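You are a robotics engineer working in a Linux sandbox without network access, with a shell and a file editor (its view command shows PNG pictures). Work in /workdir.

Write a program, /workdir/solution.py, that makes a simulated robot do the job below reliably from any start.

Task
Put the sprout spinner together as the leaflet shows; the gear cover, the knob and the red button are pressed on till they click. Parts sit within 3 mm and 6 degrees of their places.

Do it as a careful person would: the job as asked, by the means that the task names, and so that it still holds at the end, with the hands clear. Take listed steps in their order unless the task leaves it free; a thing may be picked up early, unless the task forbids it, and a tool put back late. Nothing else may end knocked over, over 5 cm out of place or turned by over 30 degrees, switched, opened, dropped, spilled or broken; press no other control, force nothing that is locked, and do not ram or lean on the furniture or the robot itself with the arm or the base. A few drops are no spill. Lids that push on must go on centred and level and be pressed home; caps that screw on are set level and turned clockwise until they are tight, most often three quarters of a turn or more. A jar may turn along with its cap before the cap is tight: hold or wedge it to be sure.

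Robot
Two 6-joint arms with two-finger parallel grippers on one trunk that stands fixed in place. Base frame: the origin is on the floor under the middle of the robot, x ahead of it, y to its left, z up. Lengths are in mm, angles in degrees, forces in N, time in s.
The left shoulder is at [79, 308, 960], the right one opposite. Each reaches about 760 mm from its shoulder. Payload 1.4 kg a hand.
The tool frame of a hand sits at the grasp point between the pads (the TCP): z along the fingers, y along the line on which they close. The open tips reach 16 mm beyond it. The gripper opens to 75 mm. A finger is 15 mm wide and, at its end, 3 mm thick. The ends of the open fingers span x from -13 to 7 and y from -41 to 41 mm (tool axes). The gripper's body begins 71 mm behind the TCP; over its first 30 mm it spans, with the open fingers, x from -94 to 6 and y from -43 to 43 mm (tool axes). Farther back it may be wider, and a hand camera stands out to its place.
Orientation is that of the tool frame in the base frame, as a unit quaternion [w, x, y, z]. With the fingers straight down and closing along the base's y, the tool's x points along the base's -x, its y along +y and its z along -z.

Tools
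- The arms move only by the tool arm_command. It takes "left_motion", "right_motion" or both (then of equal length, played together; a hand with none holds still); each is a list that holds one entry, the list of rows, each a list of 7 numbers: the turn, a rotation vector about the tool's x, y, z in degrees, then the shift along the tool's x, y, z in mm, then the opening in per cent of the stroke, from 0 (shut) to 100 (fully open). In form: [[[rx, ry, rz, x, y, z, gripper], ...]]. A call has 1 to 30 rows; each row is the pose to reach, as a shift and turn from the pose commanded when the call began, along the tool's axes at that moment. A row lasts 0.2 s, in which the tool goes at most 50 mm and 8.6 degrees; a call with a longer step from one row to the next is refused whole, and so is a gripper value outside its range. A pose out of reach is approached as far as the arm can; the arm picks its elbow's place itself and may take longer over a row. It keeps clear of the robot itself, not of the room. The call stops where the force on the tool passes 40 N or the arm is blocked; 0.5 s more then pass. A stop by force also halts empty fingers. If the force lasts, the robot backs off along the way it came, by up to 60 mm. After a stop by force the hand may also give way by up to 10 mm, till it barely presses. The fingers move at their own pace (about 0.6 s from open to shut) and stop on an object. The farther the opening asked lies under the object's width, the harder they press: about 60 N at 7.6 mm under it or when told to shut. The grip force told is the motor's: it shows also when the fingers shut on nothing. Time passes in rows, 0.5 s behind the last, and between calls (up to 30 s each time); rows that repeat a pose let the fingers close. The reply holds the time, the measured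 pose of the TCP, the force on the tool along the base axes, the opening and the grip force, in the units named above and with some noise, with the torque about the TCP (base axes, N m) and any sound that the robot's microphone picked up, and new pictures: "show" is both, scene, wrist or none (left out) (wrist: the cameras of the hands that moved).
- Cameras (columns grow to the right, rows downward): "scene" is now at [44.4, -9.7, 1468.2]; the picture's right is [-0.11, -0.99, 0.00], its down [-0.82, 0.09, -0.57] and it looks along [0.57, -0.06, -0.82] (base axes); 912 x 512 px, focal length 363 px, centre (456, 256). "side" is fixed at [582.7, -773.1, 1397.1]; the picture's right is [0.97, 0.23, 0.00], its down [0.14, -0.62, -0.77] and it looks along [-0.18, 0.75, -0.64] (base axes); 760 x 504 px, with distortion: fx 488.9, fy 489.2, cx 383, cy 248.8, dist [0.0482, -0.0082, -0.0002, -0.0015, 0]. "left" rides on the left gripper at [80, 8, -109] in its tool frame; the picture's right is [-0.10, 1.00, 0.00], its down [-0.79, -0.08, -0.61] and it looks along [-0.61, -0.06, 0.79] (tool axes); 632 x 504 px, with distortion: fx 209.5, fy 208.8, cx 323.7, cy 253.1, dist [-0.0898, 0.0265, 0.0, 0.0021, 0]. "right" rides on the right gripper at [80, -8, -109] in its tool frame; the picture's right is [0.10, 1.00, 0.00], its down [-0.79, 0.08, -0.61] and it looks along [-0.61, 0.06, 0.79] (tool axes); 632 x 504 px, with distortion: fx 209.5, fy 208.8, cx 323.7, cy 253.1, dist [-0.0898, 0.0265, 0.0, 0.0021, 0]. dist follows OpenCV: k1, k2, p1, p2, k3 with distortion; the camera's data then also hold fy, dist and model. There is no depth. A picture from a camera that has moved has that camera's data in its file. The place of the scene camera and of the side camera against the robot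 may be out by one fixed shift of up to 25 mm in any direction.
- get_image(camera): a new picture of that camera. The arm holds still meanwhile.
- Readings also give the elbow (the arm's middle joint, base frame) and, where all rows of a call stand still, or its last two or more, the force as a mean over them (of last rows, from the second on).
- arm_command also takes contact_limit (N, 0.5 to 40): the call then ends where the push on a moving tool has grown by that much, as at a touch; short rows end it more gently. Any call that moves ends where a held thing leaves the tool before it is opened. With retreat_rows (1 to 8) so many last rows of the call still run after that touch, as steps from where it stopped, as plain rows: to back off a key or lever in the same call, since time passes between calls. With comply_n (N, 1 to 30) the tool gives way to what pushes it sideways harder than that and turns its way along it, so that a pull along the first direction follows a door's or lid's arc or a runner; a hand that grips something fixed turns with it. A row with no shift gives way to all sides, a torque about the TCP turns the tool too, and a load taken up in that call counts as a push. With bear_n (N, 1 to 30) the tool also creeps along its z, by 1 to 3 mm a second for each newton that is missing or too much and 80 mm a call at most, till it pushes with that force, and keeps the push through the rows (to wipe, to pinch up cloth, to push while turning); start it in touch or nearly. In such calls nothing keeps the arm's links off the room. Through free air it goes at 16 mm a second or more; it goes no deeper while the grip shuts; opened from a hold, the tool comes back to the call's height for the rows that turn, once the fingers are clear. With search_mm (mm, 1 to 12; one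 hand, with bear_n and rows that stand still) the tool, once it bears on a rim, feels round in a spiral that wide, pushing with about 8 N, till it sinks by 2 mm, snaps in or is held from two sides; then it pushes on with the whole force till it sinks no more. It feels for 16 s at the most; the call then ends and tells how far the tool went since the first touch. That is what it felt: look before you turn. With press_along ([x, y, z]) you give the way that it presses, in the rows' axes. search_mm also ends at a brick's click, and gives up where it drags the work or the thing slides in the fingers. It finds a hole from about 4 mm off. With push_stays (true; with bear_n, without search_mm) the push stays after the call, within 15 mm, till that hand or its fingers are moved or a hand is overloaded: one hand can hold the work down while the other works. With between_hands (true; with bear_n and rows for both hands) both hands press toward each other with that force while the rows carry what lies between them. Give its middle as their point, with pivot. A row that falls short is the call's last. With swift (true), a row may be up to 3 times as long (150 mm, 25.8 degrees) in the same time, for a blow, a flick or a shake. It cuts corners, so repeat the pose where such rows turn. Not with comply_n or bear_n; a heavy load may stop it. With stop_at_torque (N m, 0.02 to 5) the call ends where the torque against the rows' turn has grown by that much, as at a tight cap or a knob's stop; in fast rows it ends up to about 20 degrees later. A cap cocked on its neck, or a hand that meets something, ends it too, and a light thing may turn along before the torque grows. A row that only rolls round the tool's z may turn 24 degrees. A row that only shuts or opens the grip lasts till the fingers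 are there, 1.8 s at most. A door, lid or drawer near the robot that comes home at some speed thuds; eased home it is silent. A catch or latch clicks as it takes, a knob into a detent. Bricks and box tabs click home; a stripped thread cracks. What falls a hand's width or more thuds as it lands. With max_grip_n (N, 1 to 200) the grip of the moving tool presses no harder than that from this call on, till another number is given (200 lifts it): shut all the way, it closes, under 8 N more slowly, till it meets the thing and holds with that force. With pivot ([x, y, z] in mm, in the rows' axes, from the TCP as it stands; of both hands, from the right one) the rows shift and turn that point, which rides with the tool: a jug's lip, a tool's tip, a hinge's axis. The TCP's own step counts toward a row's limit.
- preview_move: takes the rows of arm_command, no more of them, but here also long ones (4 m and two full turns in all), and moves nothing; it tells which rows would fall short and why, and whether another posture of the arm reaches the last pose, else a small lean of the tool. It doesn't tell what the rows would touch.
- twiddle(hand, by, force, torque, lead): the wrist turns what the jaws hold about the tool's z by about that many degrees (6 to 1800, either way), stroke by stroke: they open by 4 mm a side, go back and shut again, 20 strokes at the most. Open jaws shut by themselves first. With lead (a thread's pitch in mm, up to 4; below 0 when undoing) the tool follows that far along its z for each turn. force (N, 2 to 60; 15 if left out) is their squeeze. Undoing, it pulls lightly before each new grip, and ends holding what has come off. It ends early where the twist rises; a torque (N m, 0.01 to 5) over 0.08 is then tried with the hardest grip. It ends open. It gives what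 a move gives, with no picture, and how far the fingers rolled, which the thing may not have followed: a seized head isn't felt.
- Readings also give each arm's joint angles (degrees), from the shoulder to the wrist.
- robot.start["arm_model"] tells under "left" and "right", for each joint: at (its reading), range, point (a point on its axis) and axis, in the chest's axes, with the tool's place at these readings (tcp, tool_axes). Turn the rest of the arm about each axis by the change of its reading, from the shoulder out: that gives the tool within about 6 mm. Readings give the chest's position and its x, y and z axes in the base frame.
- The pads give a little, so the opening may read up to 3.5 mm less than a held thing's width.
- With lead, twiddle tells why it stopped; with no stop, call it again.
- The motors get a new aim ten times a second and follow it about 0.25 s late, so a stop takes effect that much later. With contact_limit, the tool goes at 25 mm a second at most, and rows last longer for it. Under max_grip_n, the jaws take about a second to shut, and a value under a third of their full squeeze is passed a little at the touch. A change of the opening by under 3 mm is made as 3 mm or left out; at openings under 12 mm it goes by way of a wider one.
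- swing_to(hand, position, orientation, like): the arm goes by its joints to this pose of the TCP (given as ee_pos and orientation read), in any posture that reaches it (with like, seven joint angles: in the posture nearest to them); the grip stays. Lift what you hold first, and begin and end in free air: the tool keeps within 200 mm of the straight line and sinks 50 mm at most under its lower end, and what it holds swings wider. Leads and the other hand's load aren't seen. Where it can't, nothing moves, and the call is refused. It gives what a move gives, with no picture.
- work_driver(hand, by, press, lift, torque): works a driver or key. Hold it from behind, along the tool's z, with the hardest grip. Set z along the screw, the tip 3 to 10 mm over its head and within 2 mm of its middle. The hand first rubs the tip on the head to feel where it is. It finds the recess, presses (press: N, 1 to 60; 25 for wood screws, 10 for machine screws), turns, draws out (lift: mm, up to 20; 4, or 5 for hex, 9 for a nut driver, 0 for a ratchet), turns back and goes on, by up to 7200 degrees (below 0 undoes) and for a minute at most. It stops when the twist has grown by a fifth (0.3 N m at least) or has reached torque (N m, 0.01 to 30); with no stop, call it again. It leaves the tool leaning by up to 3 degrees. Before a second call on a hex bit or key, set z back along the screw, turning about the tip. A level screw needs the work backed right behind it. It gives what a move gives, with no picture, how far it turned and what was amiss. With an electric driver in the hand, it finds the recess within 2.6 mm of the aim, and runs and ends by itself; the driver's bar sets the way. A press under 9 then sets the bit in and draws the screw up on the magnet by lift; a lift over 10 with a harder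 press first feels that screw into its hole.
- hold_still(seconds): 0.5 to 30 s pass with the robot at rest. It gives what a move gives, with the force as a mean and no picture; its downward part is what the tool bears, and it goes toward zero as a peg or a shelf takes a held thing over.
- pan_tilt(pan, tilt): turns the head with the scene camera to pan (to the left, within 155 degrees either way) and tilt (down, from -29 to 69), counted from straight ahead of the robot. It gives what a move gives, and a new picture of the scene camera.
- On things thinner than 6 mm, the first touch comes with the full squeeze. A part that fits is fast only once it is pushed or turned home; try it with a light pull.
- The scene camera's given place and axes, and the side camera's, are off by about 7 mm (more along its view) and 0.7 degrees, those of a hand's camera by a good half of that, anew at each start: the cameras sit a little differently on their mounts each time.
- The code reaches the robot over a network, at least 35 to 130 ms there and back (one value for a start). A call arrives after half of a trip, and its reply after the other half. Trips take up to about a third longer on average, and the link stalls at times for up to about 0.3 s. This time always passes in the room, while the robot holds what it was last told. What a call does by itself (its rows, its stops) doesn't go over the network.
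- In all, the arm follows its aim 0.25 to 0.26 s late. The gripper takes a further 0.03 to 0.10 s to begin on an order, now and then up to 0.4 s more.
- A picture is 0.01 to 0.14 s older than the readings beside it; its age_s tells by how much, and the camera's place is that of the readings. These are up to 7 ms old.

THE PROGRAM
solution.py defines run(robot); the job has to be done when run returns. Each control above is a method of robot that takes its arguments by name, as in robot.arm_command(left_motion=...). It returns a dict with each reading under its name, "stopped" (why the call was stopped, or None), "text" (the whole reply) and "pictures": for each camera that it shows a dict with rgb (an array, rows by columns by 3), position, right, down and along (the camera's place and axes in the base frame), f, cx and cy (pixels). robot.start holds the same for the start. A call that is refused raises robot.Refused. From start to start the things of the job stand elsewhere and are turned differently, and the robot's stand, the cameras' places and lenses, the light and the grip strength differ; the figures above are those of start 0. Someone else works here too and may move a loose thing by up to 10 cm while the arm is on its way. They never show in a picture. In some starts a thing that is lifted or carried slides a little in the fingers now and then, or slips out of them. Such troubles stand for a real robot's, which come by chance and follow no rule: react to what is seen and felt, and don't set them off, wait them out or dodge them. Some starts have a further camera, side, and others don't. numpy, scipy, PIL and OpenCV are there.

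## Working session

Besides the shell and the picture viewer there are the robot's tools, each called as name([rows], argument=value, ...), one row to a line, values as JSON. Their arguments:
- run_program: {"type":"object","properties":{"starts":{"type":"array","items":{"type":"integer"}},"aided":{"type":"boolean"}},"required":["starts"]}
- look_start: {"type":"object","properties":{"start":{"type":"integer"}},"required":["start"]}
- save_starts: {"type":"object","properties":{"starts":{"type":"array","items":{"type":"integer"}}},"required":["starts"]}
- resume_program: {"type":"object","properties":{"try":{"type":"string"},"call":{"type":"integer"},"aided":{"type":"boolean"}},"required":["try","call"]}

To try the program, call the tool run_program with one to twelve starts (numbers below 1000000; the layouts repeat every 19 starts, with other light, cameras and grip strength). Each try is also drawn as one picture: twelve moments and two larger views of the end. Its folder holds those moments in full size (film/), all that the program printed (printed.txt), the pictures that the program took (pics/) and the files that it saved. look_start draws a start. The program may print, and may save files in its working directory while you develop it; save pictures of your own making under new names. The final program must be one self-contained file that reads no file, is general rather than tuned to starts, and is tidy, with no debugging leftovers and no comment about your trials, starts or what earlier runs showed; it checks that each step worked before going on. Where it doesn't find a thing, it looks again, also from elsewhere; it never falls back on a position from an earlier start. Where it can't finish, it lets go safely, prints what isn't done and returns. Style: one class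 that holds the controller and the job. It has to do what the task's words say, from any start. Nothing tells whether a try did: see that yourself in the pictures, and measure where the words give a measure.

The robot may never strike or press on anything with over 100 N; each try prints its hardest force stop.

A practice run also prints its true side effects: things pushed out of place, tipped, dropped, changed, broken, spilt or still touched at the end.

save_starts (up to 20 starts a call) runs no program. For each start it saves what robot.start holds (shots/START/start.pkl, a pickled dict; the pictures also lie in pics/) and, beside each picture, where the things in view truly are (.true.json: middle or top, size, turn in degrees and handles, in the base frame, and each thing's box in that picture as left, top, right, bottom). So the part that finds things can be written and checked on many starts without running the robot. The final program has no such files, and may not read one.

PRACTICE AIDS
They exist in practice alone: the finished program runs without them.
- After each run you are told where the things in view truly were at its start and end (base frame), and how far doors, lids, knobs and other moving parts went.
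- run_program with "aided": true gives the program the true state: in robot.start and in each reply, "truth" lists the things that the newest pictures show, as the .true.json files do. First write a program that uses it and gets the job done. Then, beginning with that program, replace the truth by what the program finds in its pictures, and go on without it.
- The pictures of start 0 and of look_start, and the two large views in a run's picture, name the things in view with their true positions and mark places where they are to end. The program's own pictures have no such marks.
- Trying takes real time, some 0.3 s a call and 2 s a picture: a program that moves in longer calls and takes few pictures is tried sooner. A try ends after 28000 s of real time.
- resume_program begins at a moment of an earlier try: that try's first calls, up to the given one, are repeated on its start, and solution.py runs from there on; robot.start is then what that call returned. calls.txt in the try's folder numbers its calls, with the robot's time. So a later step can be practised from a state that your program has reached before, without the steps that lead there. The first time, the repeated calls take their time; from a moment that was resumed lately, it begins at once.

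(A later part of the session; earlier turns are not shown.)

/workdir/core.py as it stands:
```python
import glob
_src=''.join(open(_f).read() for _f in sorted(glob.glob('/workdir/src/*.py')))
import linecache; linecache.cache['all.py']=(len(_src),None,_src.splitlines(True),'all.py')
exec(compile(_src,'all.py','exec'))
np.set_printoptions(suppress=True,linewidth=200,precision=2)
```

```bash
cd /workdir && cat src/i_job.py; cat dev.py; cat smoke.sh lg.sh ed.py
```

```text
    # ------------------------------------------------------------ finding the parts

    def get_ready(self):
        """Calibrates cameras and arms on the board, and notes where everything lies."""
        self.add("board", None, shift(520, 0, 750), doubt(90, 50, 0.01, 7))
        for side in SIDES:
            self.park(side, show="wrist")
            self.calibrate_mount(side)
            self.grip(side, 45, show="wrist")
            self.calibrate_mount(side)
            self.arms[side].opening = 75
        for pan, tilt in ((0, 56), (0, 66), (20, 50), (-20, 50)):
            self.read(self.robot.pan_tilt(pan=pan, tilt=tilt))
            self.add("scene camera", None, make_view(self.reply["pictures"]["scene"]).told, doubt(16, 16, 0.8, 0.8))
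            scene = self.shoot("scene")
            if self.find_board(scene):
                break
        else:
            raise Mishap("the board is not in sight")
        places = {}
        for name in sorted(self.parts, key=lambda name: -self.parts[name].spot[0]):
            place = self.spot(scene, name)
            if place is not None:
                places[name] = place
                self.add(name, "board", shift(*place) @ shift(*-self.parts[name].centre[:2]), doubt(6, 6, 5, 5))
                self.known.add(name)
        for side, sign in SIDES.items():
            views, board = [], self.at("board")
            for x, y, z, yaw, pitch in ((-170, 330, 200, -5, 10), (-120, 260, 140, 20, 14), (-110, 110, 150, -30, 12)):
                self.travel(side, aimed(apply(board, (x, sign * y, z)), sign * yaw, pitch), show="wrist")
                views.append(self.shoot(side))
                self.find_board(views[-1])
            for name, place in places.items():
                if (place[1] > 0) == (sign > 0) and self.parts[name].radius > 30:
                    self.identify(views, name, place)
            self.park(side)

    def side_for(self, point):
        return list(self.arms)[self.arm_distances(point).argmin()]

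    def clear_other(self, side):
        self.park(next(other for other in SIDES if other != side))

    def view_from(self, side, *where, but=()):
        self.clear_other(side)
        self.arms[side].opening = 75
        self.travel(side, self.viewpoint(side, *where), show="wrist")
        return self.look(side, but)

    def examine(self, name, place):
        """Looks at a place on the table from two sides; True where the part is found there."""
        part = self.parts[name]
        point = apply(self.at("board"), place + part.centre[2] * UP)
        side = self.side_for(point)
        views = [self.view_from(side, point, part.radius, swing * SIDES[side], 42, 135, but=(name,)) for swing in (30, -30)]
        if not self.identify(views, name, place):
            return False
        if name in SQUARES:
            self.read_square(side, name)
        return True

    def read_square(self, side, name):
        """Looks closely from two sides at how a part's square is turned."""
        height, slant = SQUARES[name]
        views = []
        for swing in (-22, 22):
            views.append(self.view_from(side, apply(self.at(name), height * UP), 12, swing * SIDES[side], slant, but=(name,)))
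            self.track(views[-1], name)
        self.belief = self.P.copy(), dict(self.nodes)
        self.square_views = views
        self.turn_square(views, name)

    def find(self, name):
        """Finds a loose part where it was last seen, or else anywhere on the table."""
        if name in self.known:
            if self.examine(name, apply(self.at(name, "board"), self.parts[name].centre) * (1, 1, 0)):
                return
            self.known.discard(name)
        tried = []
        for _ in range(4):
            for side in SIDES:
                self.park(side)
            place = self.spot(self.shoot("scene"), name, tried)
            if place is None:
                break
            if self.examine(name, place):
                return
            tried.append(place)
        raise Mishap(f"the {name} is not to be seen")

    # ------------------------------------------------------------ handling a part

    def lower(self, side, depth, pace, **options):
        """Goes straight down by depth; gives how far the tool has stayed behind."""
        before = self.at(side)[2, 3]
        self.glide(side, -depth * UP, pace, **options)
        return depth - (before - self.at(side)[2, 3])

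    def see_load(self, side, view):
        name = self.arms[side].held
        if not self.track(view, name, doubt(2.5, 2.5, 5, 4)):
            raise Mishap(f"the {name} is not in the hand as it should be")

    def take(self, name, plan):
        side, hold, arm = plan.side, plan.hold, self.arms[plan.side]
        self.clear_other(side)
        arm.opening = hold["opening"]
        self.travel(side, raised(self.at(name) @ hold["tool"], 26), show="wrist")
        if not self.track(self.look(side, but=(name,)), name, doubt(4, 0.3, 1, 4)):
            raise Mishap(f"the {name} is no longer where it was")
        self.settle(side, raised(self.at(name) @ hold["tool"], 15), PAD, 0.8)
        if not self.track(self.shoot(side), name):
            raise Mishap(f"the {name} is no longer where it was")
        goal = self.at(name) @ hold["tool"]
        if self.miss(side, raised(goal, 15), PAD) > 1.5:
            self.settle(side, raised(goal, 15), PAD, 0.8)
        if self.lower(side, self.at(side)[2, 3] - goal[2, 3] + 1, 3) > 6:
            raise Mishap(f"the fingers met something on their way to the {name}")
        self.attach(name, side)
        before = self.at(side)
        self.grip(side, 0, show="wrist")
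        arm.held = name
        if not -4.5 < arm.width - hold["width"] < 3:
            self.let_go(side, "board")
            raise Mishap(f"the fingers did not close on the {name}")
        self.loosen(name, np.diag([0.4, 2, 0.3, 1.5 * DEG, 1 * DEG, 2 * DEG]) ** 2)
        axes = twice(hold["tool"])
        self.assume(side, name, hold["tool"], axes @ np.diag([1e3, 0.4, 1e3, 3 * DEG, 1e3, 1e3]) ** 2 @ axes.T)
        self.see_load(side, self.shoot(side))
        self.glide(side, 22 * UP, 5, show="wrist")
        self.loosen(name, doubt(0.15, 0.15, 0.7, 0.7))
        self.see_load(side, self.shoot(side))

    def tool_for(self, side, T, height):
        """The tool pose at which the held part is this high over T."""
        return raised(T, height) @ self.at(side, self.arms[side].held)

    def let_go(self, side, parent):
        arm = self.arms[side]
        name, arm.held = arm.held, None
        self.attach(name, parent)
        self.grip(side, min(max(arm.width + 9, 14), 75))
        self.glide(side, 30 * UP, 6)

    def set_down(self, side, goal):
        """Puts the held part on the board."""
        name = self.arms[side].held
        self.travel(side, self.tool_for(side, goal, 14), show="wrist")
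        self.see_load(side, self.look(side))
        self.settle(side, self.tool_for(side, goal, 7), PAD, 2.0)
        self.lower(side, self.at(name)[2, 3] - goal[2, 3] + 1.5, 2.5)
        self.let_go(side, "board")
        self.loosen(name, doubt(1.5, 1.5, 3, 3))
        self.rest(name)

    def see_stack(self, view):
        """Tracks what is already put together; the number of its parts that show."""
        return sum(bool(self.track(view, name)) for name in ["bowl", *self.placed][-5:][::-1] if name not in ("basket", "plate")
                   or "lid" not in self.placed)

    def overdrive(self, side):
        """How far the aim lies below the tool, beyond its usual lag."""
        arm = self.arms[side]
        return self.at(side)[2, 3] - self.tools(side, arm.aim - arm.lag)[2, 3]

    def sink(self, side):
        """Lowers the held part as long as it follows, and leaves it lightly pressed."""
        name = self.arms[side].held
        self.lower(side, self.height(name) - max(SEATS[name].entry - 4, 0), 1.5)
        for _ in range(9):
            if self.overdrive(side) > 7:
                break
            self.lower(side, np.clip(9 - self.overdrive(side), 3, 5), 1.5)

    def insert(self, side, planned):
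        """Lines the held part up over its seat and lowers it there."""
        arm = self.arms[side]
        name, place = arm.held, SEATS[arm.held]

        def seat_now():
            return max((T for T, _ in self.seats(name)), key=lambda T: T[:3, 0] @ planned[:3, 0])

        def look_both():
            view = self.look(side, but=("bowl",))
            self.see_stack(view)
            self.see_load(side, view)

        def is_in():
            return self.height(name) < 0.3 * place.entry + 1 + 2 * place.click

        self.travel(side, self.tool_for(side, seat_now(), place.entry + 16), show="wrist")
        look_both()
        for attempt in range(3):
            for _ in range(3):
                point = self.at(name, side)[:3, 3]
                self.settle(side, self.tool_for(side, seat_now(), place.entry + 4), point, 0.35)
                look_both()
                if self.miss(side, self.tool_for(side, seat_now(), 0), point) < 0.6:
                    break
            self.sink(side)
            self.shoot(side)
            if not is_in():
                self.glide(side, (self.overdrive(side) - 2) * UP, 2)
                self.feel(side, 4 + 2 * attempt)
                self.shoot(side)
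            self.loosen("bowl", doubt(1, 0.01, 0.01, 0.7))
            self.loosen(name, doubt(0.4, 0.4, 1.5, 1.5))
            if is_in():
                break
            self.glide(side, (place.entry + 10 + self.overdrive(side) - self.height(name)) * UP, 3)
            self.regain(side)
            look_both()
        else:
            raise Mishap(f"the {name} does not go onto its seat")
        self.glide(side, max(self.overdrive(side) - 3, 0.1) * UP, 2)
        if place.click:
            self.push(side, 26)
        self.let_go(side, place.on)
        self.add(name, place.on, inv(self.at(place.on)) @ seat_now(), doubt(0.3, 0.3, 0.3, 2))

    def height(self, name):
        """How high a part is over its seat."""
        return (self.at(name, SEATS[name].on) - SEATS[name].T)[2, 3]

    def check_seated(self, side, name):
        point = apply(self.at(name), self.parts[name].centre)
        view = self.view_from(side, point, max(self.parts[name].radius, 35), 0, 45, but=("bowl",))
        self.see_stack(view)
        fit = self.track(view, name, doubt(3, 3, 4, 4))
        T = self.at(name, SEATS[name].on)
        if name in ("plate", "large gear"):
            self.read_square(side, name)
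        return bool(fit) and norm(T[:3, 3] - SEATS[name].T[:3, 3]) < 2.5 and angle(T[:3, 2], UP) < 4

    # ------------------------------------------------------------ the steps

    def recover(self):
        for side, arm in self.arms.items():
            if arm.held:
                name, arm.held = arm.held, None
                self.attach(name, "board")
                self.grip(side, min(arm.width + 12, 75))
                self.glide(side, 40 * UP, 6)

    def move(self, name, plan):
        if plan is None:
            raise Mishap(f"no way to take the {name}")
        self.take(name, plan)
        self.set_down(plan.side, plan.goal)

    def bring_bowl(self):
        """Stands the bowl where both arms can work on it from above."""
        for _ in range(8):
            try:
                self.find("bowl")
                if self.arm_distances(self.at("bowl")[:3, 3]).max() < 532:
                    return
                light = [name for name in self.known if self.parts[name].radius < 60]
                spots = self.free_spots("bowl", 58, 8, without=light)
                blocked = {name: np.array([norm((apply(self.at(name), self.parts[name].cloud) - spot)[:, :2]).min() < 100
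                                           for spot in spots]) for name in light}
                reach = self.arm_distances(spots).max(0)
                edge = apply(inv(self.at("board")), spots)[:, 0] < 65 - BOARD[0]
                best = (np.maximum(reach - 490, 0) ** 2 / 400 + 1.5 * edge + 2 * sum(blocked.values())).argmin()
                for name in light:
                    if blocked[name][best]:
                        self.find(name)
                        self.move(name, self.plan_detour(name, [], avoid=spots[best]))
                goals = [(pose(rz(spin), spots[best]), abs(wrap(spin, 90)) / 30) for spin in range(0, 360, 15)]
                self.move("bowl", self.plan("bowl", goals) or self.plan_detour("bowl", goals))
            except Mishap as mishap:
                print(mishap)
                self.recover()

    def fit(self, name):
        for _ in range(6):
            try:
                self.find(name)
                goals = self.seats(name)
                plan = self.plan(name, goals)
                if plan is None or plan.cost > 9:
                    detour = self.plan_detour(name, goals)
                    if plan is None or detour and detour.cost + 4 < plan.cost:
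                        self.move(name, detour)
                        continue
                self.take(name, plan)
                self.insert(plan.side, plan.goal)
                if self.check_seated(plan.side, name):
                    self.placed.append(name)
                    return True
                print(f"the {name} does not sit right")
                return False
            except Mishap as mishap:
                print(mishap)
                if any(arm.held for arm in self.arms.values()):
                    return False
                self.recover()
        return False

    def run(self):
        self.get_ready()
        self.bring_bowl()
        for name in SEATS:
            if not self.fit(name):
                print(f"not done: the {name}")
                break
        self.recover()
        for side in SIDES:
            self.park(side)


def run(robot):
    Assembler(robot).run()
"dev wrapper: logs replies and belief; not part of the final program"
import os,sys,time,pickle,copy,traceback,json
os.environ['OMP_NUM_THREADS']=os.environ['OPENBLAS_NUM_THREADS']='1'
import core; from core import *
NAMES={'bowl':'spinner bowl','basket':'spinner basket','plate':'drive plate','lid':'spinner lid','small gear':'small gear','large gear':'large gear','gear cover':'gear cover','crank':'spinner crank','knob':'crank knob','button':'brake button','board':'spinner board'}
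D6=np.r_[1,1,1,[1/DEG]*3]
def ps(T): return '(%.1f %.1f %.1f y%.1f t%.1f)'%(*T[:3,3],heading(T[:3,0]),angle(T[:3,2],UP))
class Tap:
    def __init__(s,r,log): s.r=r; s.start=vars(r).get('first',r.start); s.n=vars(r).get('n0',0); s.f=open('calls.pkl','wb'); s.Refused=r.Refused; s.log=log; s.keep('start',{'n0':s.n},s.start)
    def keep(s,k,kw,o):
        o=dict(o); o['pictures']={c:{**p,'rgb':cv2.imencode('.png',p['rgb'],[cv2.IMWRITE_PNG_COMPRESSION,1])[1]} for c,p in (o.get('pictures') or {}).items()}
        pickle.dump((k,kw,o),s.f); s.f.flush()
    def __getattr__(s,k):
        def f(**kw):
            o=getattr(s.r,k)(**kw); s.n+=1; s.keep(k,kw,o)
            extra=[l for l in o['text'].split('\n') if l and not l.startswith(('t:','left_','right_','chest','head pan','left joints','right joints','stops so far','taken'))]
            if extra or o['stopped']: s.log('   !!',o['stopped'],extra)
            return o
        return f
def records(folder):
    f=open(folder+'/calls.pkl','rb')
    while True:
        try: k,kw,o=pickle.load(f)
        except EOFError: return
        for p in o['pictures'].values(): p['rgb']=cv2.imdecode(p['rgb'],1)
        yield k,kw,o
class End(BaseException): pass
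class Replay:
    Refused=RuntimeError
    def __init__(s,folder): s.it=records(folder); s.start=next(s.it)[2]; s.n=0
    def __getattr__(s,k):
        def f(**kw):
            r=next(s.it,None); s.n+=1
            if r is None or r[0]!=k: raise End('%d %s'%(s.n,k))
            return r[2]
        return f
class Dev(Assembler):
    hold={'tool':np.eye(4)}
    def __init__(s,robot,out='log.txt',tap=True):
        s.out=open(out,'w'); s.robot=robot=Tap(robot,s.log) if tap else robot; s.t0=time.process_time(); s.depth=0; s.snaps=open('snaps.pkl','wb') if tap else None
        super().__init__(robot); core.print=s.say
    def log(s,*a): print('%3d'%s.robot.n,*a,file=s.out,flush=True)
    def say(s,*a): s.log('>>>',*a); print(s.robot.n,*a)
    def state(s):
        return copy.deepcopy(dict(P=s.P.astype(np.float32).astype(float),nodes=s.nodes,known=s.known,placed=s.placed,white=s.white,arms=s.arms))
    def dump(s,tag,**k):
        if s.snaps: pickle.dump(dict(tag=tag,n=s.robot.n,state={**s.state(),'P':s.P},**k),s.snaps); s.snaps.flush()
    def shoot(s,c):
        v=super().shoot(c); v.n=s.robot.n; s.dump('view',camera=c,frame=v.frame); return v
    def track(s,v,name,slip=None):
        before=s.at(name,v.frame); s._fits=[]; f=super().track(v,name,slip)
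        if not s.depth:
            s.log('     track',v.side,name,'OK' if f else 'NO',' | '.join('-' if not g else 'q%.2f c%.2f s%.0f d%s'%(g.quality,g.cover,g.surprise,np.round(gap(g.T,before)*D6,1)) for g in s._fits))
        return f
    def match(s,*a):
        f=super().match(*a)
        if hasattr(s,'_fits'): s._fits.append(f and copy.copy(f))
        return f
    def calibrate_mount(s,side):
        f=super().calibrate_mount(side); s.log('mount',side,round(f.quality,2),s.nodes[side+' camera'].value[:3,3])
    def find_board(s,v):
        r=super().find_board(v); s.log('board',v.side,r,ps(s.at('board')),s.joint_errors(v.side)/DEG if v.side in SIDES else ''); return r
    def spot(s,v,name,tried=()):
        p=super().spot(v,name,tried); s.log('spot',name,None if p is None else apply(s.at('board'),p).round()); return p
    def turn_right(s,views,name):
        super().turn_right(views,name); o=np.argsort(-s.spin_scores)[:4]; s.log('   spin',name,np.array(s.parts[name].keys[-1][1])[o] if s.parts[name].keys else '',s.spin_scores[o].round(3)) if s.parts[name].keys else 0
    def identify(s,views,name,place):
        s.dump('identify',name=name,place=place,views=[(v.n,v.side,v.frame) for v in views]); s.hull_found=[]; s.spin_scores=np.zeros(1)
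        s.depth+=1; t=time.process_time(); r=super().identify(views,name,place); s.depth-=1
        s.log('IDENT',name,r,ps(s.at(name)) if r else '','trials',['%.2f/%.2f t%.0f'%(m,q,angle(T[:3,2],UP)) for m,q,T in s.trials],'%.1fs'%(time.process_time()-t)); return r
    def plan(s,name,goals,*a):
        t=time.process_time(); s.dump('plan',name=name); p=super().plan(name,goals,*a)
        if p:
            H=s.at(name)@p.hold['tool']; E=p.goal@p.hold['tool']
            s.log('PLAN',name,p.side,'cost %.1f'%p.cost,'pitch %.0f/%.0f yaw %.0f/%.0f'%(angle(H[:3,2],-UP),angle(E[:3,2],-UP),heading(H[:3,1])-90,heading(E[:3,1])-90),'w',p.hold['width'],'to',ps(p.goal),'%.1fs'%(time.process_time()-t))
        else: s.log('PLAN',name,None)
        return p
    def settle(s,side,goal,point,tol):
        n=s.robot.n; super().settle(side,goal,point,tol); s.log('   settle',s.robot.n-n,'miss %.2f'%s.miss(side,goal,point),'dz %.1f'%(s.at(side)-goal)[2,3],'lag',s.arms[side].lag/DEG)
    def rel(s,side):
        name=s.arms[side].held
        if name in SEATS and SEATS[name].on in s.known:
            T,J=s.relative(name,SEATS[name].on); return '%s sd %s'%(ps(inv(SEATS[name].T)@T),(np.sqrt(np.diag(J@s.P@J.T))*D6).round(1))
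        return ''
    def lower(s,side,depth,pace,**k):
        a=s.rel(side); b=super().lower(side,depth,pace,**k); s.log('   lower %.1f behind %.1f'%(depth,b),'over %.1f'%s.overdrive(side),'F',s.arms[side].force,s.rel(side).split(' sd')[0]); return b
    def grip(s,side,o,**k):
        super().grip(side,o,**k); s.log('   grip',o,'w',s.arms[side].width,'f',s.reply[side+'_gripper_force'])
    def see_load(s,side,v):
        s.log('   rel',s.rel(side)) if 0 else 0
        try: super().see_load(side,v)
        finally: s.log('   load',s.arms[side].held,gap(s.at(s.arms[side].held,side),inv(s.hold['tool']))*D6,'w',s.arms[side].width,s.rel(side) if norm(s.at(side)[:2,3]-s.at('bowl')[:2,3])<90 else '')
    def take(s,name,plan): s.log('TAKE',name); s.hold=plan.hold; s.dump('take',name=name,plan=plan); super().take(name,plan)
    def insert(s,side,T): s.log('INSERT',s.arms[side].held); s.dump('insert',side=side,T=T); super().insert(side,T)
    def push(s,side,f):
        r=super().push(side,f); s.log('   push',f,r[1],'click' in r[0],s.rel(side)); return r
    def feel(s,side,w):
        t=s.reply['t']; super().feel(side,w); s.log('   feel',w,s.rel(side),s.reply[side+'_mean force'],'%.0fs'%(s.reply['t']-t))
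    def regain(s,side):
        b=s.arms[side].aim-s.arms[side].q; super().regain(side); s.log('   regain',b/DEG,(s.arms[side].aim-s.arms[side].q)/DEG)
    def turn_square(s,views,name):
        s.dump('square',name=name,views=[(v.n,v.side,v.frame) for v in views]); super().turn_square(views,name); o=np.argsort(-s.spin_scores)[:4]; s.log('   square',name,np.array(s.parts[name].keys[-1][1])[o],s.spin_scores[o].round(3),ps(s.at(name)))
    def check_seated(s,side,name):
        r=super().check_seated(side,name); s.log('SEATED',name,r,ps(inv(SEATS[name].T)@s.at(name,SEATS[name].on)),'bowl',ps(s.at('bowl'))); return r
    def fit(s,name): s.log('FIT',name); s.dump('fit',name=name); return super().fit(name)
    def finish(s):
        import resource
        s.log('END',{k:ps(s.at(k)) for k in s.known},'cpu %.0f rss %.0f'%(time.process_time()-s.t0,resource.getrusage(0).ru_maxrss/1e3)); print('placed',len(s.placed),'calls',s.robot.n)
def go(robot,f=None):
    A=Dev(robot)
    try: f(A) if f else A.run()
    except Exception: A.say(traceback.format_exc()[-700:])
    A.finish()
def snaps(folder):
    f=open(folder+'/snaps.pkl','rb')
    while True:
        try: yield pickle.load(f)
        except EOFError: return
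class Again:
    def __init__(s,r,first,n): s.r=r; s.first=first; s.n0=n
    def __getattr__(s,k): return getattr(s.r,k)
def resume(robot,cases):
    "cases: {(folder,n): f(A,snap)}; picks the one whose reply is robot.start"
    for (folder,n),f in cases.items():
        folder='/workdir/runs/'+folder; it=records(folder); _,kw,first=next(it); o=None
        for k,(_,_,r) in enumerate(it,kw.get('n0',0)+1):
            if 'left_ee_pos' in r: o=r
            if k==n: last=r; break
        if 'left_ee_pos' in robot.start and norm(np.subtract(o['left_ee_pos']+o['right_ee_pos'],robot.start['left_ee_pos']+robot.start['right_ee_pos']))<6 or 'left_ee_pos' not in robot.start: break
    else: raise SystemExit('no case')
    A=Dev(Again(robot,first,n)); S=list(snaps(folder)); sn=([x for x in S if x['n']==n] or [x for x in S if x['n']==n+1][:1])[-1]
    for k,v in sn['state'].items(): setattr(A,k,v)
    A.reply={**o,**robot.start}; A.read(A.reply); A.views=[]
    try: f(A,sn)
    except Exception: A.say(traceback.format_exc()[-700:])
    A.finish()
mkdir -p /tmp/smoke; cd /tmp/smoke; python - <<'E2'
import sys,runpy; sys.path.insert(0,'/workdir'); import dev
try: runpy.run_path('/workdir/solution.py')['run'](dev.Replay('/workdir/runs/010_start2'))
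except dev.End as e: print('ended',e)
E2
tail -3 log.txt | cut -c1-150
# lg.sh RUN START from to [pattern to drop]
awk -v a=$3 -v b=$4 '$1>=a && $1<=b' runs/$1_start$2/log.txt | grep -v -E "${5:-track|spin}" | sed 's/  */ /g; s/ lag .*//' | cut -c1-${W:-150}
import re,textwrap
def sub(f,a,b,n=1):
    s=open('src/'+f).read(); assert s.count(a)>=1,(f,a); assert n!=1 or s.count(a)==1,(f,'many',a); open('src/'+f,'w').write(s.replace(a,b))
def put(f,new,after=None):
    "replace def by name (or add after def `after`)"
    s=open('src/'+f).read(); new=new.strip('\n')+'\n'; m=re.match(r'( *)def (\w+)\(',new); ind,name=m.groups()
    def span(name):
        m=re.search(r'^%sdef %s\(.*\n(?:(?:%s .*)?\n)*'%(ind,name,ind),s,re.M); assert m,(f,name)
        return m.start(),m.start()+len(m.group().rstrip('\n'))+1
    if after: a,b=span(after); s=s[:b]+('\n' if ind else '\n\n')+new+s[b:]
    else: a,b=span(name); s=s[:a]+new+s[b:]
    open('src/'+f,'w').write(s)
def drop(f,name,ind='    '):
    s=open('src/'+f).read(); m=re.search(r'^%sdef %s\(.*\n(?:(?:%s .*)?\n)*'%(ind,name,ind),s,re.M); assert m,(f,name)
    open('src/'+f,'w').write(s[:m.start()]+s[m.end():])
```

View /workdir/start0/pics/000_scene.png

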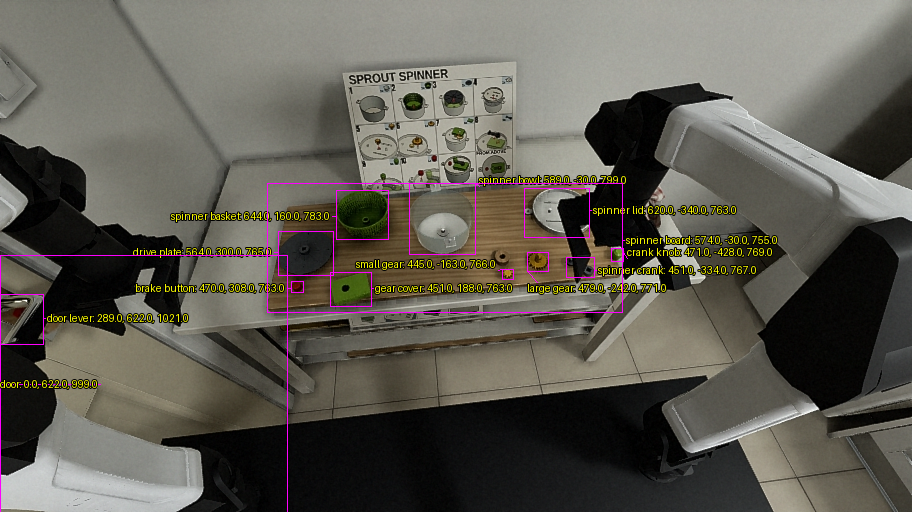

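```bash
cd /workdir && cat mfit.py m2.py pv.py crop.py; ls runs; ls v | head -50
```

```text
"refine model parameters on recorded views: Gauss-Newton on edge offsets, poses marginalised"
from viz import *
from scipy.spatial import cKDTree
import glob
def gather(name,folders,near=260,limit=40,want=None):
    out=[]
    for f in folders:
        r=Run(f); S=[x for x in r.S]
        for i,sn in enumerate(S):
            if sn['tag']!='view' or sn['camera']=='scene' or (want and not want(f,sn)): continue
            nx=[x for x in S[i+1:i+4] if x['tag']!='view' and x['tag']!='identify' and x['n']==sn['n']]
            if name not in sn['state']['known']: continue
            A=r.restore(sn); T=A.at(name,sn['frame']); c=apply(T,A.parts[name].centre)
            if norm(c)>near or c[2]<30 or angle(c,UP)>48: continue
            v=r.view(sn['n'],sn['camera']); A.track(v,'board'); fit=A.match(v,name,doubt(1,1,2,2))
            if fit and fit.quality>.2 and fit.cover>.5:
                del v.tints; out.append(Record(v=v,T=fit.T,others=A.around(v,name),up=A.at(v.frame)[2,:3],tag='%s:%d'%(f.split('_start')[1],sn['n']),q=fit.quality,d=norm(c),held=A.nodes[name].parent in SIDES,T0=T))
    out=[out[i] for i in np.unique(np.linspace(0,len(out)-1,limit).astype(int))]; print(len(out),'views',[int(o.d) for o in out]); return out
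def refine(build,p0,obs,tint,cell,fixed=(),rounds=4,sd=1.0):
    p=dict(p0); keys=[k for k in p if k not in fixed]; col=COLOURS[tint]
    for it in range(rounds):
        sh=make_shape(build(Record(**p)),col,cell); alts=[]
        for k in keys:
            so=build(Record(**{**p,k:p[k]+.05})); P,Tn,cones=edge_points(so,.25); alts.append(Record(P=P,T=Tn,N=Tn,bend=0*P[:,0],cones=cones))
        H=np.eye(len(keys))/sd**2; g=np.array([(p0[k]-p[k])/sd**2 for k in keys]); Q=[]
        for o in obs:
            e=expected_edges(o.v,sh,o.T,o.others,o.up,700)
            if len(e.P)<30: continue
            fit=fit_edges(o.v,e,o.T,o.T,doubt(1,1,1.5,1.5),it==0); o.T=fit.T; o.q=fit.quality; Q.append(fit.quality); o.e=e
            u,n,J=edge_slopes(o.v,e,o.T); found,offs=edge_response(o.v,e,u,n,3),np.arange(-2.5,2.6,.5); a,b,c=found[:,:-2],found[:,1:-1],found[:,2:]
            merit=np.where((b>a)&(b>=c)&(b>.08),np.minimum(b,1)*np.exp(-(offs/1.5)**2/4),0); best=(np.arange(len(u)),merit.argmax(1))
            miss=(offs+.25*(a-c)/np.minimum(a-2*b+c,-1e-6))[best]; w=e.trust*np.where(merit[best]>0,np.clip(b[best]/.4-.2,0,1),0)/(1+(miss/(1.5 if it<2 else .9))**2)**2/4
            K=[]
            for al in alts:
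                P,Tn,_,_=contours(al,inv(o.T)[:3,3]); _,i=cKDTree(np.c_[P,abs(Tn)*3]).query(np.c_[e.P,abs(e.tangent)*3]); d=P[i]-e.P; d-=Tn[i]*(d*Tn[i]).sum(1)[:,None]
                d[norm(d)>.16]=0; K.append(((d@o.T[:3,:3].T)*J[:,:3]).sum(1)/.05)
            K=np.array(K).T; Hp=J.T@(J*w[:,None])+np.linalg.inv(doubt(3,3,3,3)); C=K.T@(J*w[:,None])@np.linalg.inv(Hp)
            H+=K.T@(K*w[:,None])-C@J.T@(K*w[:,None]); g+=K.T@(w*miss)-C@J.T@(w*miss)
        d=np.clip(np.linalg.solve(H,g)*1.3,-.7,.7)
        for k,x in zip(keys,d): p[k]+=x
        print(it,'q %.3f'%np.mean(Q),end='; ')
    print(); print(', '.join('%s=%.2f(%.2f)'%(k,p[k],s) for k,s in zip(keys,np.sqrt(np.diag(np.linalg.inv(H)))))); return p
def look(obs,centre,half,size=400,dots=True,cols=3):
    ims=[]
    for o in obs:
        c=apply(o.T,centre); z=unit(c); x=unit(np.cross(z,o.up)); y=np.cross(z,x)
        u,w=np.meshgrid(*[np.linspace(-half,half,size)]*2); m=project(o.v,c+u[...,None]*x+w[...,None]*y).astype(np.float32)
        im=cv2.remap(o.v.image,m[...,0],m[...,1],cv2.INTER_CUBIC); lo,hi=np.percentile(im,[1,99.5]); im=gam(np.clip((im-lo)/(hi-lo)*255,0,255),.8)
        if dots:
            X=apply(o.T,o.e.P); X=X*(c@z/(X@z))[:,None]-c
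            for a in (np.c_[X@x,X@y]/half+1)/2*(size-1): cv2.circle(im,(int(a[0]*16),int(a[1]*16)),14,(255,0,255),-1,cv2.LINE_AA,4)
        ims.append(text(im,'%s %.0fmm q%.2f'%(o.tag,o.d,o.q)))
    return ims
from mfit import *
F=sorted(glob.glob('runs/014_start*')+glob.glob('runs/010_start*')); ims=[]
def pick(obs,c,h): o=sorted(obs,key=lambda o:o.d); return look([o[1],o[len(o)//2]],c,h,450)
w=sys.argv[1]
if w=='a':
    obs=gather('basket',F,210,36)
    def build(p): return [lathe([(p.hole,0),(p.r0,0),(62,p.h),(p.ri,p.h),(p.fi,p.fz),(p.tr,p.fz),(p.tr,p.tz),(p.hole,p.tz)])]
    refine(build,dict(hole=5.2,r0=49.5,h=54,ri=59,fi=46.7,fz=4.3,tr=9.1,tz=13.2),obs,'green',.6,(),6)
    obs=gather('plate',F,210,36)
    def build(p): return [lathe([(0,0),(p.sr,0),(p.sr,p.sz),(63,p.sz),(63,p.tz),(p.hr,p.tz),(p.hr,19),(0,19)]),cube(p.sq,9.2,19,True)]
    refine(build,dict(sr=58.6,sz=5.4,tz=9.2,hr=11,sq=8.9),obs,'grey',.5,(),5); ims+=pick(obs,(0,0,8),72)
    obs=gather('gear cover',F,200,30)
    def build(p): return [box(-40,40,-p.w,p.w,0,p.h),box(-38,38,-27,27,0,p.h-2,True),rod(p.r,p.h-2,p.h,(p.x,0),cut=True)]
    refine(build,dict(w=29,h=15,r=7.9,x=10.3),obs,'green',.4,(),5); ims+=pick(obs,(0,0,8),52)
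else:
    obs=gather('bowl',F,230,44)
    def build(p): return [rod(p.fr,0,p.fz),rod(p.br,p.fz,p.bz),rod(p.pr,p.bz,p.pz,bevel=1.5),lathe([(p.ri,p.rz),(p.ro,p.rz),(p.ro,76),(p.ri,76)]),*[x for s in(-1,1) for x in (box(s*p.l0,s*97,-p.lw,p.lw,p.lz,p.lt),rod(p.qr,p.lt,p.qz,(s*p.qx,0),bevel=p.qb))]]
    refine(build,dict(fr=64,fz=3.7,br=13.9,bz=7.2,pr=4.9,pz=18.5,ri=72,ro=75,rz=72.6,l0=74.4,lw=12,lz=72.6,lt=76,qr=2.9,qz=87,qx=86.6,qb=1),obs,'white',.6,(),5); ims+=pick(obs,(0,0,45),105)
    obs=gather('lid',F,210,44)
    def build(p): return [lathe([(p.hole,0),(75,0),(75,p.h),(p.ri,p.h),(p.ri,p.f),(p.hole,p.f)]),*[x for s in(-1,1) for x in (box(s*73,s*p.ex,-p.ew,p.ew,0,p.ez),rod(p.er,0,p.ez,(s*p.ex,0)),rod(p.eh,0,p.ez,(s*p.ex,0),cut=True))],rod(p.gr,p.f,p.gz,(p.gx,0),bevel=p.gb),rod(p.br,p.f,p.bz,(-p.bx,0),bevel=p.gb),*[box(-p.x0,p.x1,s*p.y0,s*p.y1,p.f,p.rz) for s in(-1,1)]]
    refine(build,dict(hole=7,h=15,ri=72,f=4,ex=86.4,ew=7.3,ez=4.5,er=9.9,eh=3.3,gr=3.6,gz=14,gx=31.8,gb=1,br=3.5,bz=11.2,bx=47.3,x0=12.2,x1=43.5,y0=29.2,y1=32.3,rz=8.9),obs,'white',.45,(),5); ims+=pick(obs,(0,0,5),85)
save(f'v/{w}.png',grid(ims,2))
"pv.py RUN START name n1 n2 ... : views with overlay around a part (belief just after the call)"
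from viz import *
def after(r,n):
    c=[x for x in r.S if x['n']>n]; return c[0] if c else r.S[-1]
def pics(folder,name,ns,size=320,m=1.6,raw=False,names=None):
    r=Run(folder); ims=[]
    for n in ns:
        for sn in [x for x in r.S if x['tag']=='view' and x['n']==n]:
            v=r.view(n,sn['camera']); A=r.A
            for k in ['board']+([name] if name in A.known else []): A.track(v,k)
            T=A.at(name,v.frame); p=A.parts[name]; c=apply(T,p.centre); u=project(v,c); R=int(np.clip(m*p.radius*v.focal[0]/c[2],14,250))
            items=[] if raw else [(edges_of(A,v,k),(255,0,255) if k==name else (0,255,255)) for k in [name]+[k for k in (names or []) if k in A.known]]
            im=cv2.resize(overlay(v,items,size/(2*R),(int(u[0])-R,int(u[1])-R,int(u[0])+R,int(u[1])+R)),(size,size))
            ims.append(text(im[::-1,::-1] if v.hand else im,'%d %s'%(n,v.side)))
    return ims
if __name__=='__main__':
    a=sys.argv; o=dict(x.split('=') for x in a[4:] if '=' in x)
    ims=pics(f'runs/{a[1]}_start{a[2]}',a[3].replace('_',' '),[int(x) for x in a[4:] if '=' not in x],int(o.get('size',320)),float(o.get('m',1.6)),'raw' in o,o.get('with','').replace('_',' ').split(','))
    save('v/a.png',grid(ims,min(len(ims),int(o.get('c',4)))))
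from pv import *
def crop(folder,n,name,P,half,size=300,names=()):
    r=Run(folder); sn=[x for x in r.S if x['tag']=='view' and x['n']>=n][0]; n=sn['n']; v=r.view(n,sn['camera']); A=r.A
    for k in ['board',name]: A.track(v,k)
    T=A.at(name,v.frame); c=apply(T,P); z=unit(c); up=A.at(v.frame)[2,:3]; x=unit(np.cross(z,up)); y=np.cross(z,x)
    u,w=np.meshgrid(*[np.linspace(-half,half,size)]*2); m=project(v,c+u[...,None]*x+w[...,None]*y).astype(np.float32)
    raw=r.R[n][2]['pictures'][sn['camera']]['rgb']; im=cv2.remap(raw,m[...,0],m[...,1],cv2.INTER_CUBIC).astype(float)
    lo,hi=np.percentile(im,[1,99.5]); im=gam(np.clip((im-lo)/(hi-lo)*255,0,255),.8)
    for k in names:
        X=edges_of(A,v,k); X=X*(c@z/(X@z))[:,None]-c
        for a in (np.c_[X@x,X@y]/half+1)/2*(size-1): cv2.circle(im,(int(a[0]*16),int(a[1]*16)),12,(255,0,255),-1,cv2.LINE_AA,4)
    return text(im,'%s %d %.0fmm'%(folder[-2:],n,norm(c)))
if __name__=='__main__':
    ims=[crop(f'runs/014_start{s}',n,'plate',(0,0,17),16) for s,n in ((7,72),(7,95),(7,96),(5,103))]
    ims+=[crop(f'runs/014_start{s}',n,'lid',(0,0,4),h) for s,n,h in ((7,125,16),(7,158,30),(5,154,30),(5,163,30))]
    save('v/a.png',grid(ims,4))
002_start2
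003_start2
004_start2
005_start18
006_start2
006_start4
006_start7
007_start2
007_start7
008_start0
008_start1
008_start10
008_start11
008_start2
008_start3
008_start4
008_start5
008_start6
008_start7
008_start8
008_start9
009_start12
009_start15
009_start17
009_start18
009_start2
009_start8
010_start2
010_start7
011_start7
012_start7
013_start1
013_start10
013_start14
013_start4
013_start5
013_start7
014_start1
014_start10
014_start4
014_start5
014_start7
a.png
b.png
layouts.txt
o1.txt
o2.txt
poses.pkl
sc0.png
sc12.png
sc18.png
sc6.png
self.pkl
views.pkl
views2.pkl
```

```bash
cd /workdir && for s in 1 4 5 7 10; do tail -1 runs/014_start$s/log.txt | sed 's/END.*cpu/cpu/'; done; ls -la --time-style=full-iso runs/014_start7 | head -20; W=170 bash lg.sh 014 7 100 200 | head -90
```

```text
215 cpu 60 rss 277
152 cpu 46 rss 274
164 cpu 48 rss 278
159 cpu 47 rss 278
 47 cpu 30 rss 274
total 53744
drwxr-xr-x  4 agent agent     4096 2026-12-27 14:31:00.932756883 +0000 .
drwxr-xr-x 44 agent agent     4096 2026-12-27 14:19:57.040728881 +0000 ..
-rw-r--r--  1 agent agent 35747573 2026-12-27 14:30:34.301791208 +0000 calls.pkl
-rw-r--r--  1 agent agent     3645 1970-01-01 00:00:00.000000000 +0000 calls.txt
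drwxr-xr-x  2 agent agent     4096 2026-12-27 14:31:00.912756882 +0000 film
-rw-r--r--  1 agent agent  1228631 1970-01-01 00:00:00.000000000 +0000 film.png
-rw-r--r--  1 agent agent    26497 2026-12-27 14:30:34.301791208 +0000 log.txt
drwxr-xr-x  2 agent agent     4096 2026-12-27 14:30:29.767026394 +0000 pics
-rw-r--r--  1 agent agent       86 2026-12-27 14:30:34.301791208 +0000 printed.txt
-rw-r--r--  1 agent agent 17985017 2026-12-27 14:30:29.808755570 +0000 snaps.pkl
-rw-r--r--  1 agent agent       83 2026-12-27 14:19:37.145681923 +0000 solution.py
103 settle 3 miss 0.56 dz -0.4
105 lower 16.1 behind 1.2 over 1.1 F [0.3 1. 0.5] 
106 grip 0 w 1.5 f 58.4
106 load lid [-5.08 -0.07 -0.6 -0.53 -0.09 -5.3 ] w 1.5 
107 load lid [-5.13 -0.05 -0.7 -0.44 -0.05 -5.29] w 1.5 
107 INSERT lid
108 load lid [-5.17 -0.07 -0.71 -0.38 -0.03 -5.28] w 1.5 (2.3 -1.9 19.3 y0.3 t1.5) sd [0.3 0.4 0.5 0.2 0.2 0.3]
114 settle 6 miss 0.52 dz -0.0
115 load lid [-5.19 -0.09 -0.73 -0.35 -0.04 -5.3 ] w 1.5 (-0.8 0.1 14.8 y0.0 t0.2) sd [0.3 0.4 0.4 0.2 0.2 0.2]
116 settle 1 miss 0.23 dz 1.0
117 load lid [-5.21 -0.1 -0.74 -0.34 -0.04 -5.31] w 1.5 (-0.6 0.1 16.0 y-0.2 t0.1) sd [0.3 0.3 0.4 0.2 0.2 0.2]
118 lower 9.0 behind 1.8 over 1.8 F [0.2 0.2 0.9] (0.2 -0.2 9.0 y-0.1 t0.2)
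119 lower 5.0 behind -0.6 over 1.2 F [-1.2 0.6 0.5] (0.9 -0.4 3.2 y-0.3 t0.1)
120 lower 5.0 behind 1.6 over 2.8 F [0.3 0.1 1.9] (0.9 -0.3 -0.2 y-0.2 t0.2)
121 lower 5.0 behind 4.8 over 7.7 F [-0.2 1.1 3.4] (0.5 -0.2 -0.2 y-0.1 t0.3)
124 grip 14 w 14.4 f 0.0
126 SEATED lid True (0.1 -0.2 0.1 y-0.1 t0.0) bowl (437.8 -6.9 756.9 y-90.2 t0.1)
126 FIT small gear
128 IDENT small gear True (370.8 -214.5 754.8 y-7.7 t6.6) trials ['0.61/0.50 t6', '0.17/0.28 t74', '0.56/0.47 t8', '0.18/0.27 t68', '0.21/0.28 t144', '0.21/0.22 t136', '0
130 square small gear [ 0. -72. 36. 72.] [0.11 0.09 0.09 0.09] (370.8 -214.5 755.1 y-7.8 t5.6)
130 PLAN small gear right cost 0.2 pitch 15/20 yaw -80/-253 w 22.8 to (438.5 -7.3 821.9 y179.2 t0.1) 0.1s
130 TAKE small gear
133 settle 2 miss 0.57 dz 0.1
135 lower 16.0 behind 1.1 over 1.1 F [0.1 0.3 0.9] 
136 grip 0 w 21.7 f 58.2
136 load small gear [ 0.03 0.11 -0.28 0.06 0.54 0.83] w 21.7 
137 load small gear [-0.1 0.09 -0.36 0. 0.53 0.97] w 21.7 
137 INSERT small gear
139 load small gear [-1.32 -0.45 -0.58 3.15 -3.64 3.5 ] w 21.7 (2.9 2.1 30.8 y-94.3 t4.5) sd [1.6 0.8 1.4 1.7 2.1 1.3]
142 settle 3 miss 0.45 dz -1.3
143 load small gear [-1.51 -0.49 -0.28 3.26 -3.5 3.59] w 21.7 (-1.4 -0.9 16.5 y-90.5 t0.1) sd [1.2 0.7 1.3 1.2 1.5 0.9]
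145 settle 2 miss 0.37 dz 2.0
146 load small gear [-1.77 -0.44 0. 3.17 -3.82 3.54] w 21.7 (-0.6 0.5 20.2 y-90.6 t0.3) sd [1.1 0.7 1.1 1. 1.3 0.8]
148 settle 2 miss 0.37 dz -0.5
149 load small gear [-1.98 -0.39 0.22 3.03 -4.08 3.45] w 21.3 (-0.4 0.1 17.7 y-90.6 t0.1) sd [1. 0.6 1. 0.9 1.2 0.7]
150 lower 7.2 behind 0.4 over 0.3 F [1.9 0.8 0.2] (0.1 -0.2 10.9 y-90.6 t0.2)
151 lower 5.0 behind 2.6 over 2.9 F [0.5 1.2 1.4] (-0.5 0.3 8.4 y-90.6 t0.2)
152 lower 5.0 behind 0.5 over 3.4 F [-1.7 0.6 1. ] (-0.1 0.7 4.0 y-90.6 t0.2)
153 lower 5.0 behind 4.6 over 8.0 F [2. 0.4 2.1] (-0.7 0.5 3.6 y-90.4 t0.4)
156 grip 30.3 w 30.4 f 0.0
158 SEATED small gear False (-0.3 2.2 3.3 y-88.9 t1.1) bowl (437.7 -5.7 756.7 y-90.1 t0.1)
158 >>> the small gear does not sit right
158 >>> not done: the small gear
159 END {'bowl': '(437.7 -5.7 756.7 y-90.1 t0.1)', 'gear cover': '(406.8 169.8 756.4 y-89.6 t0.2)', 'basket': '(437.4 -5.8 763.7 y-165.1 t0.2)', 'small gear': '(440.2 -5.
```

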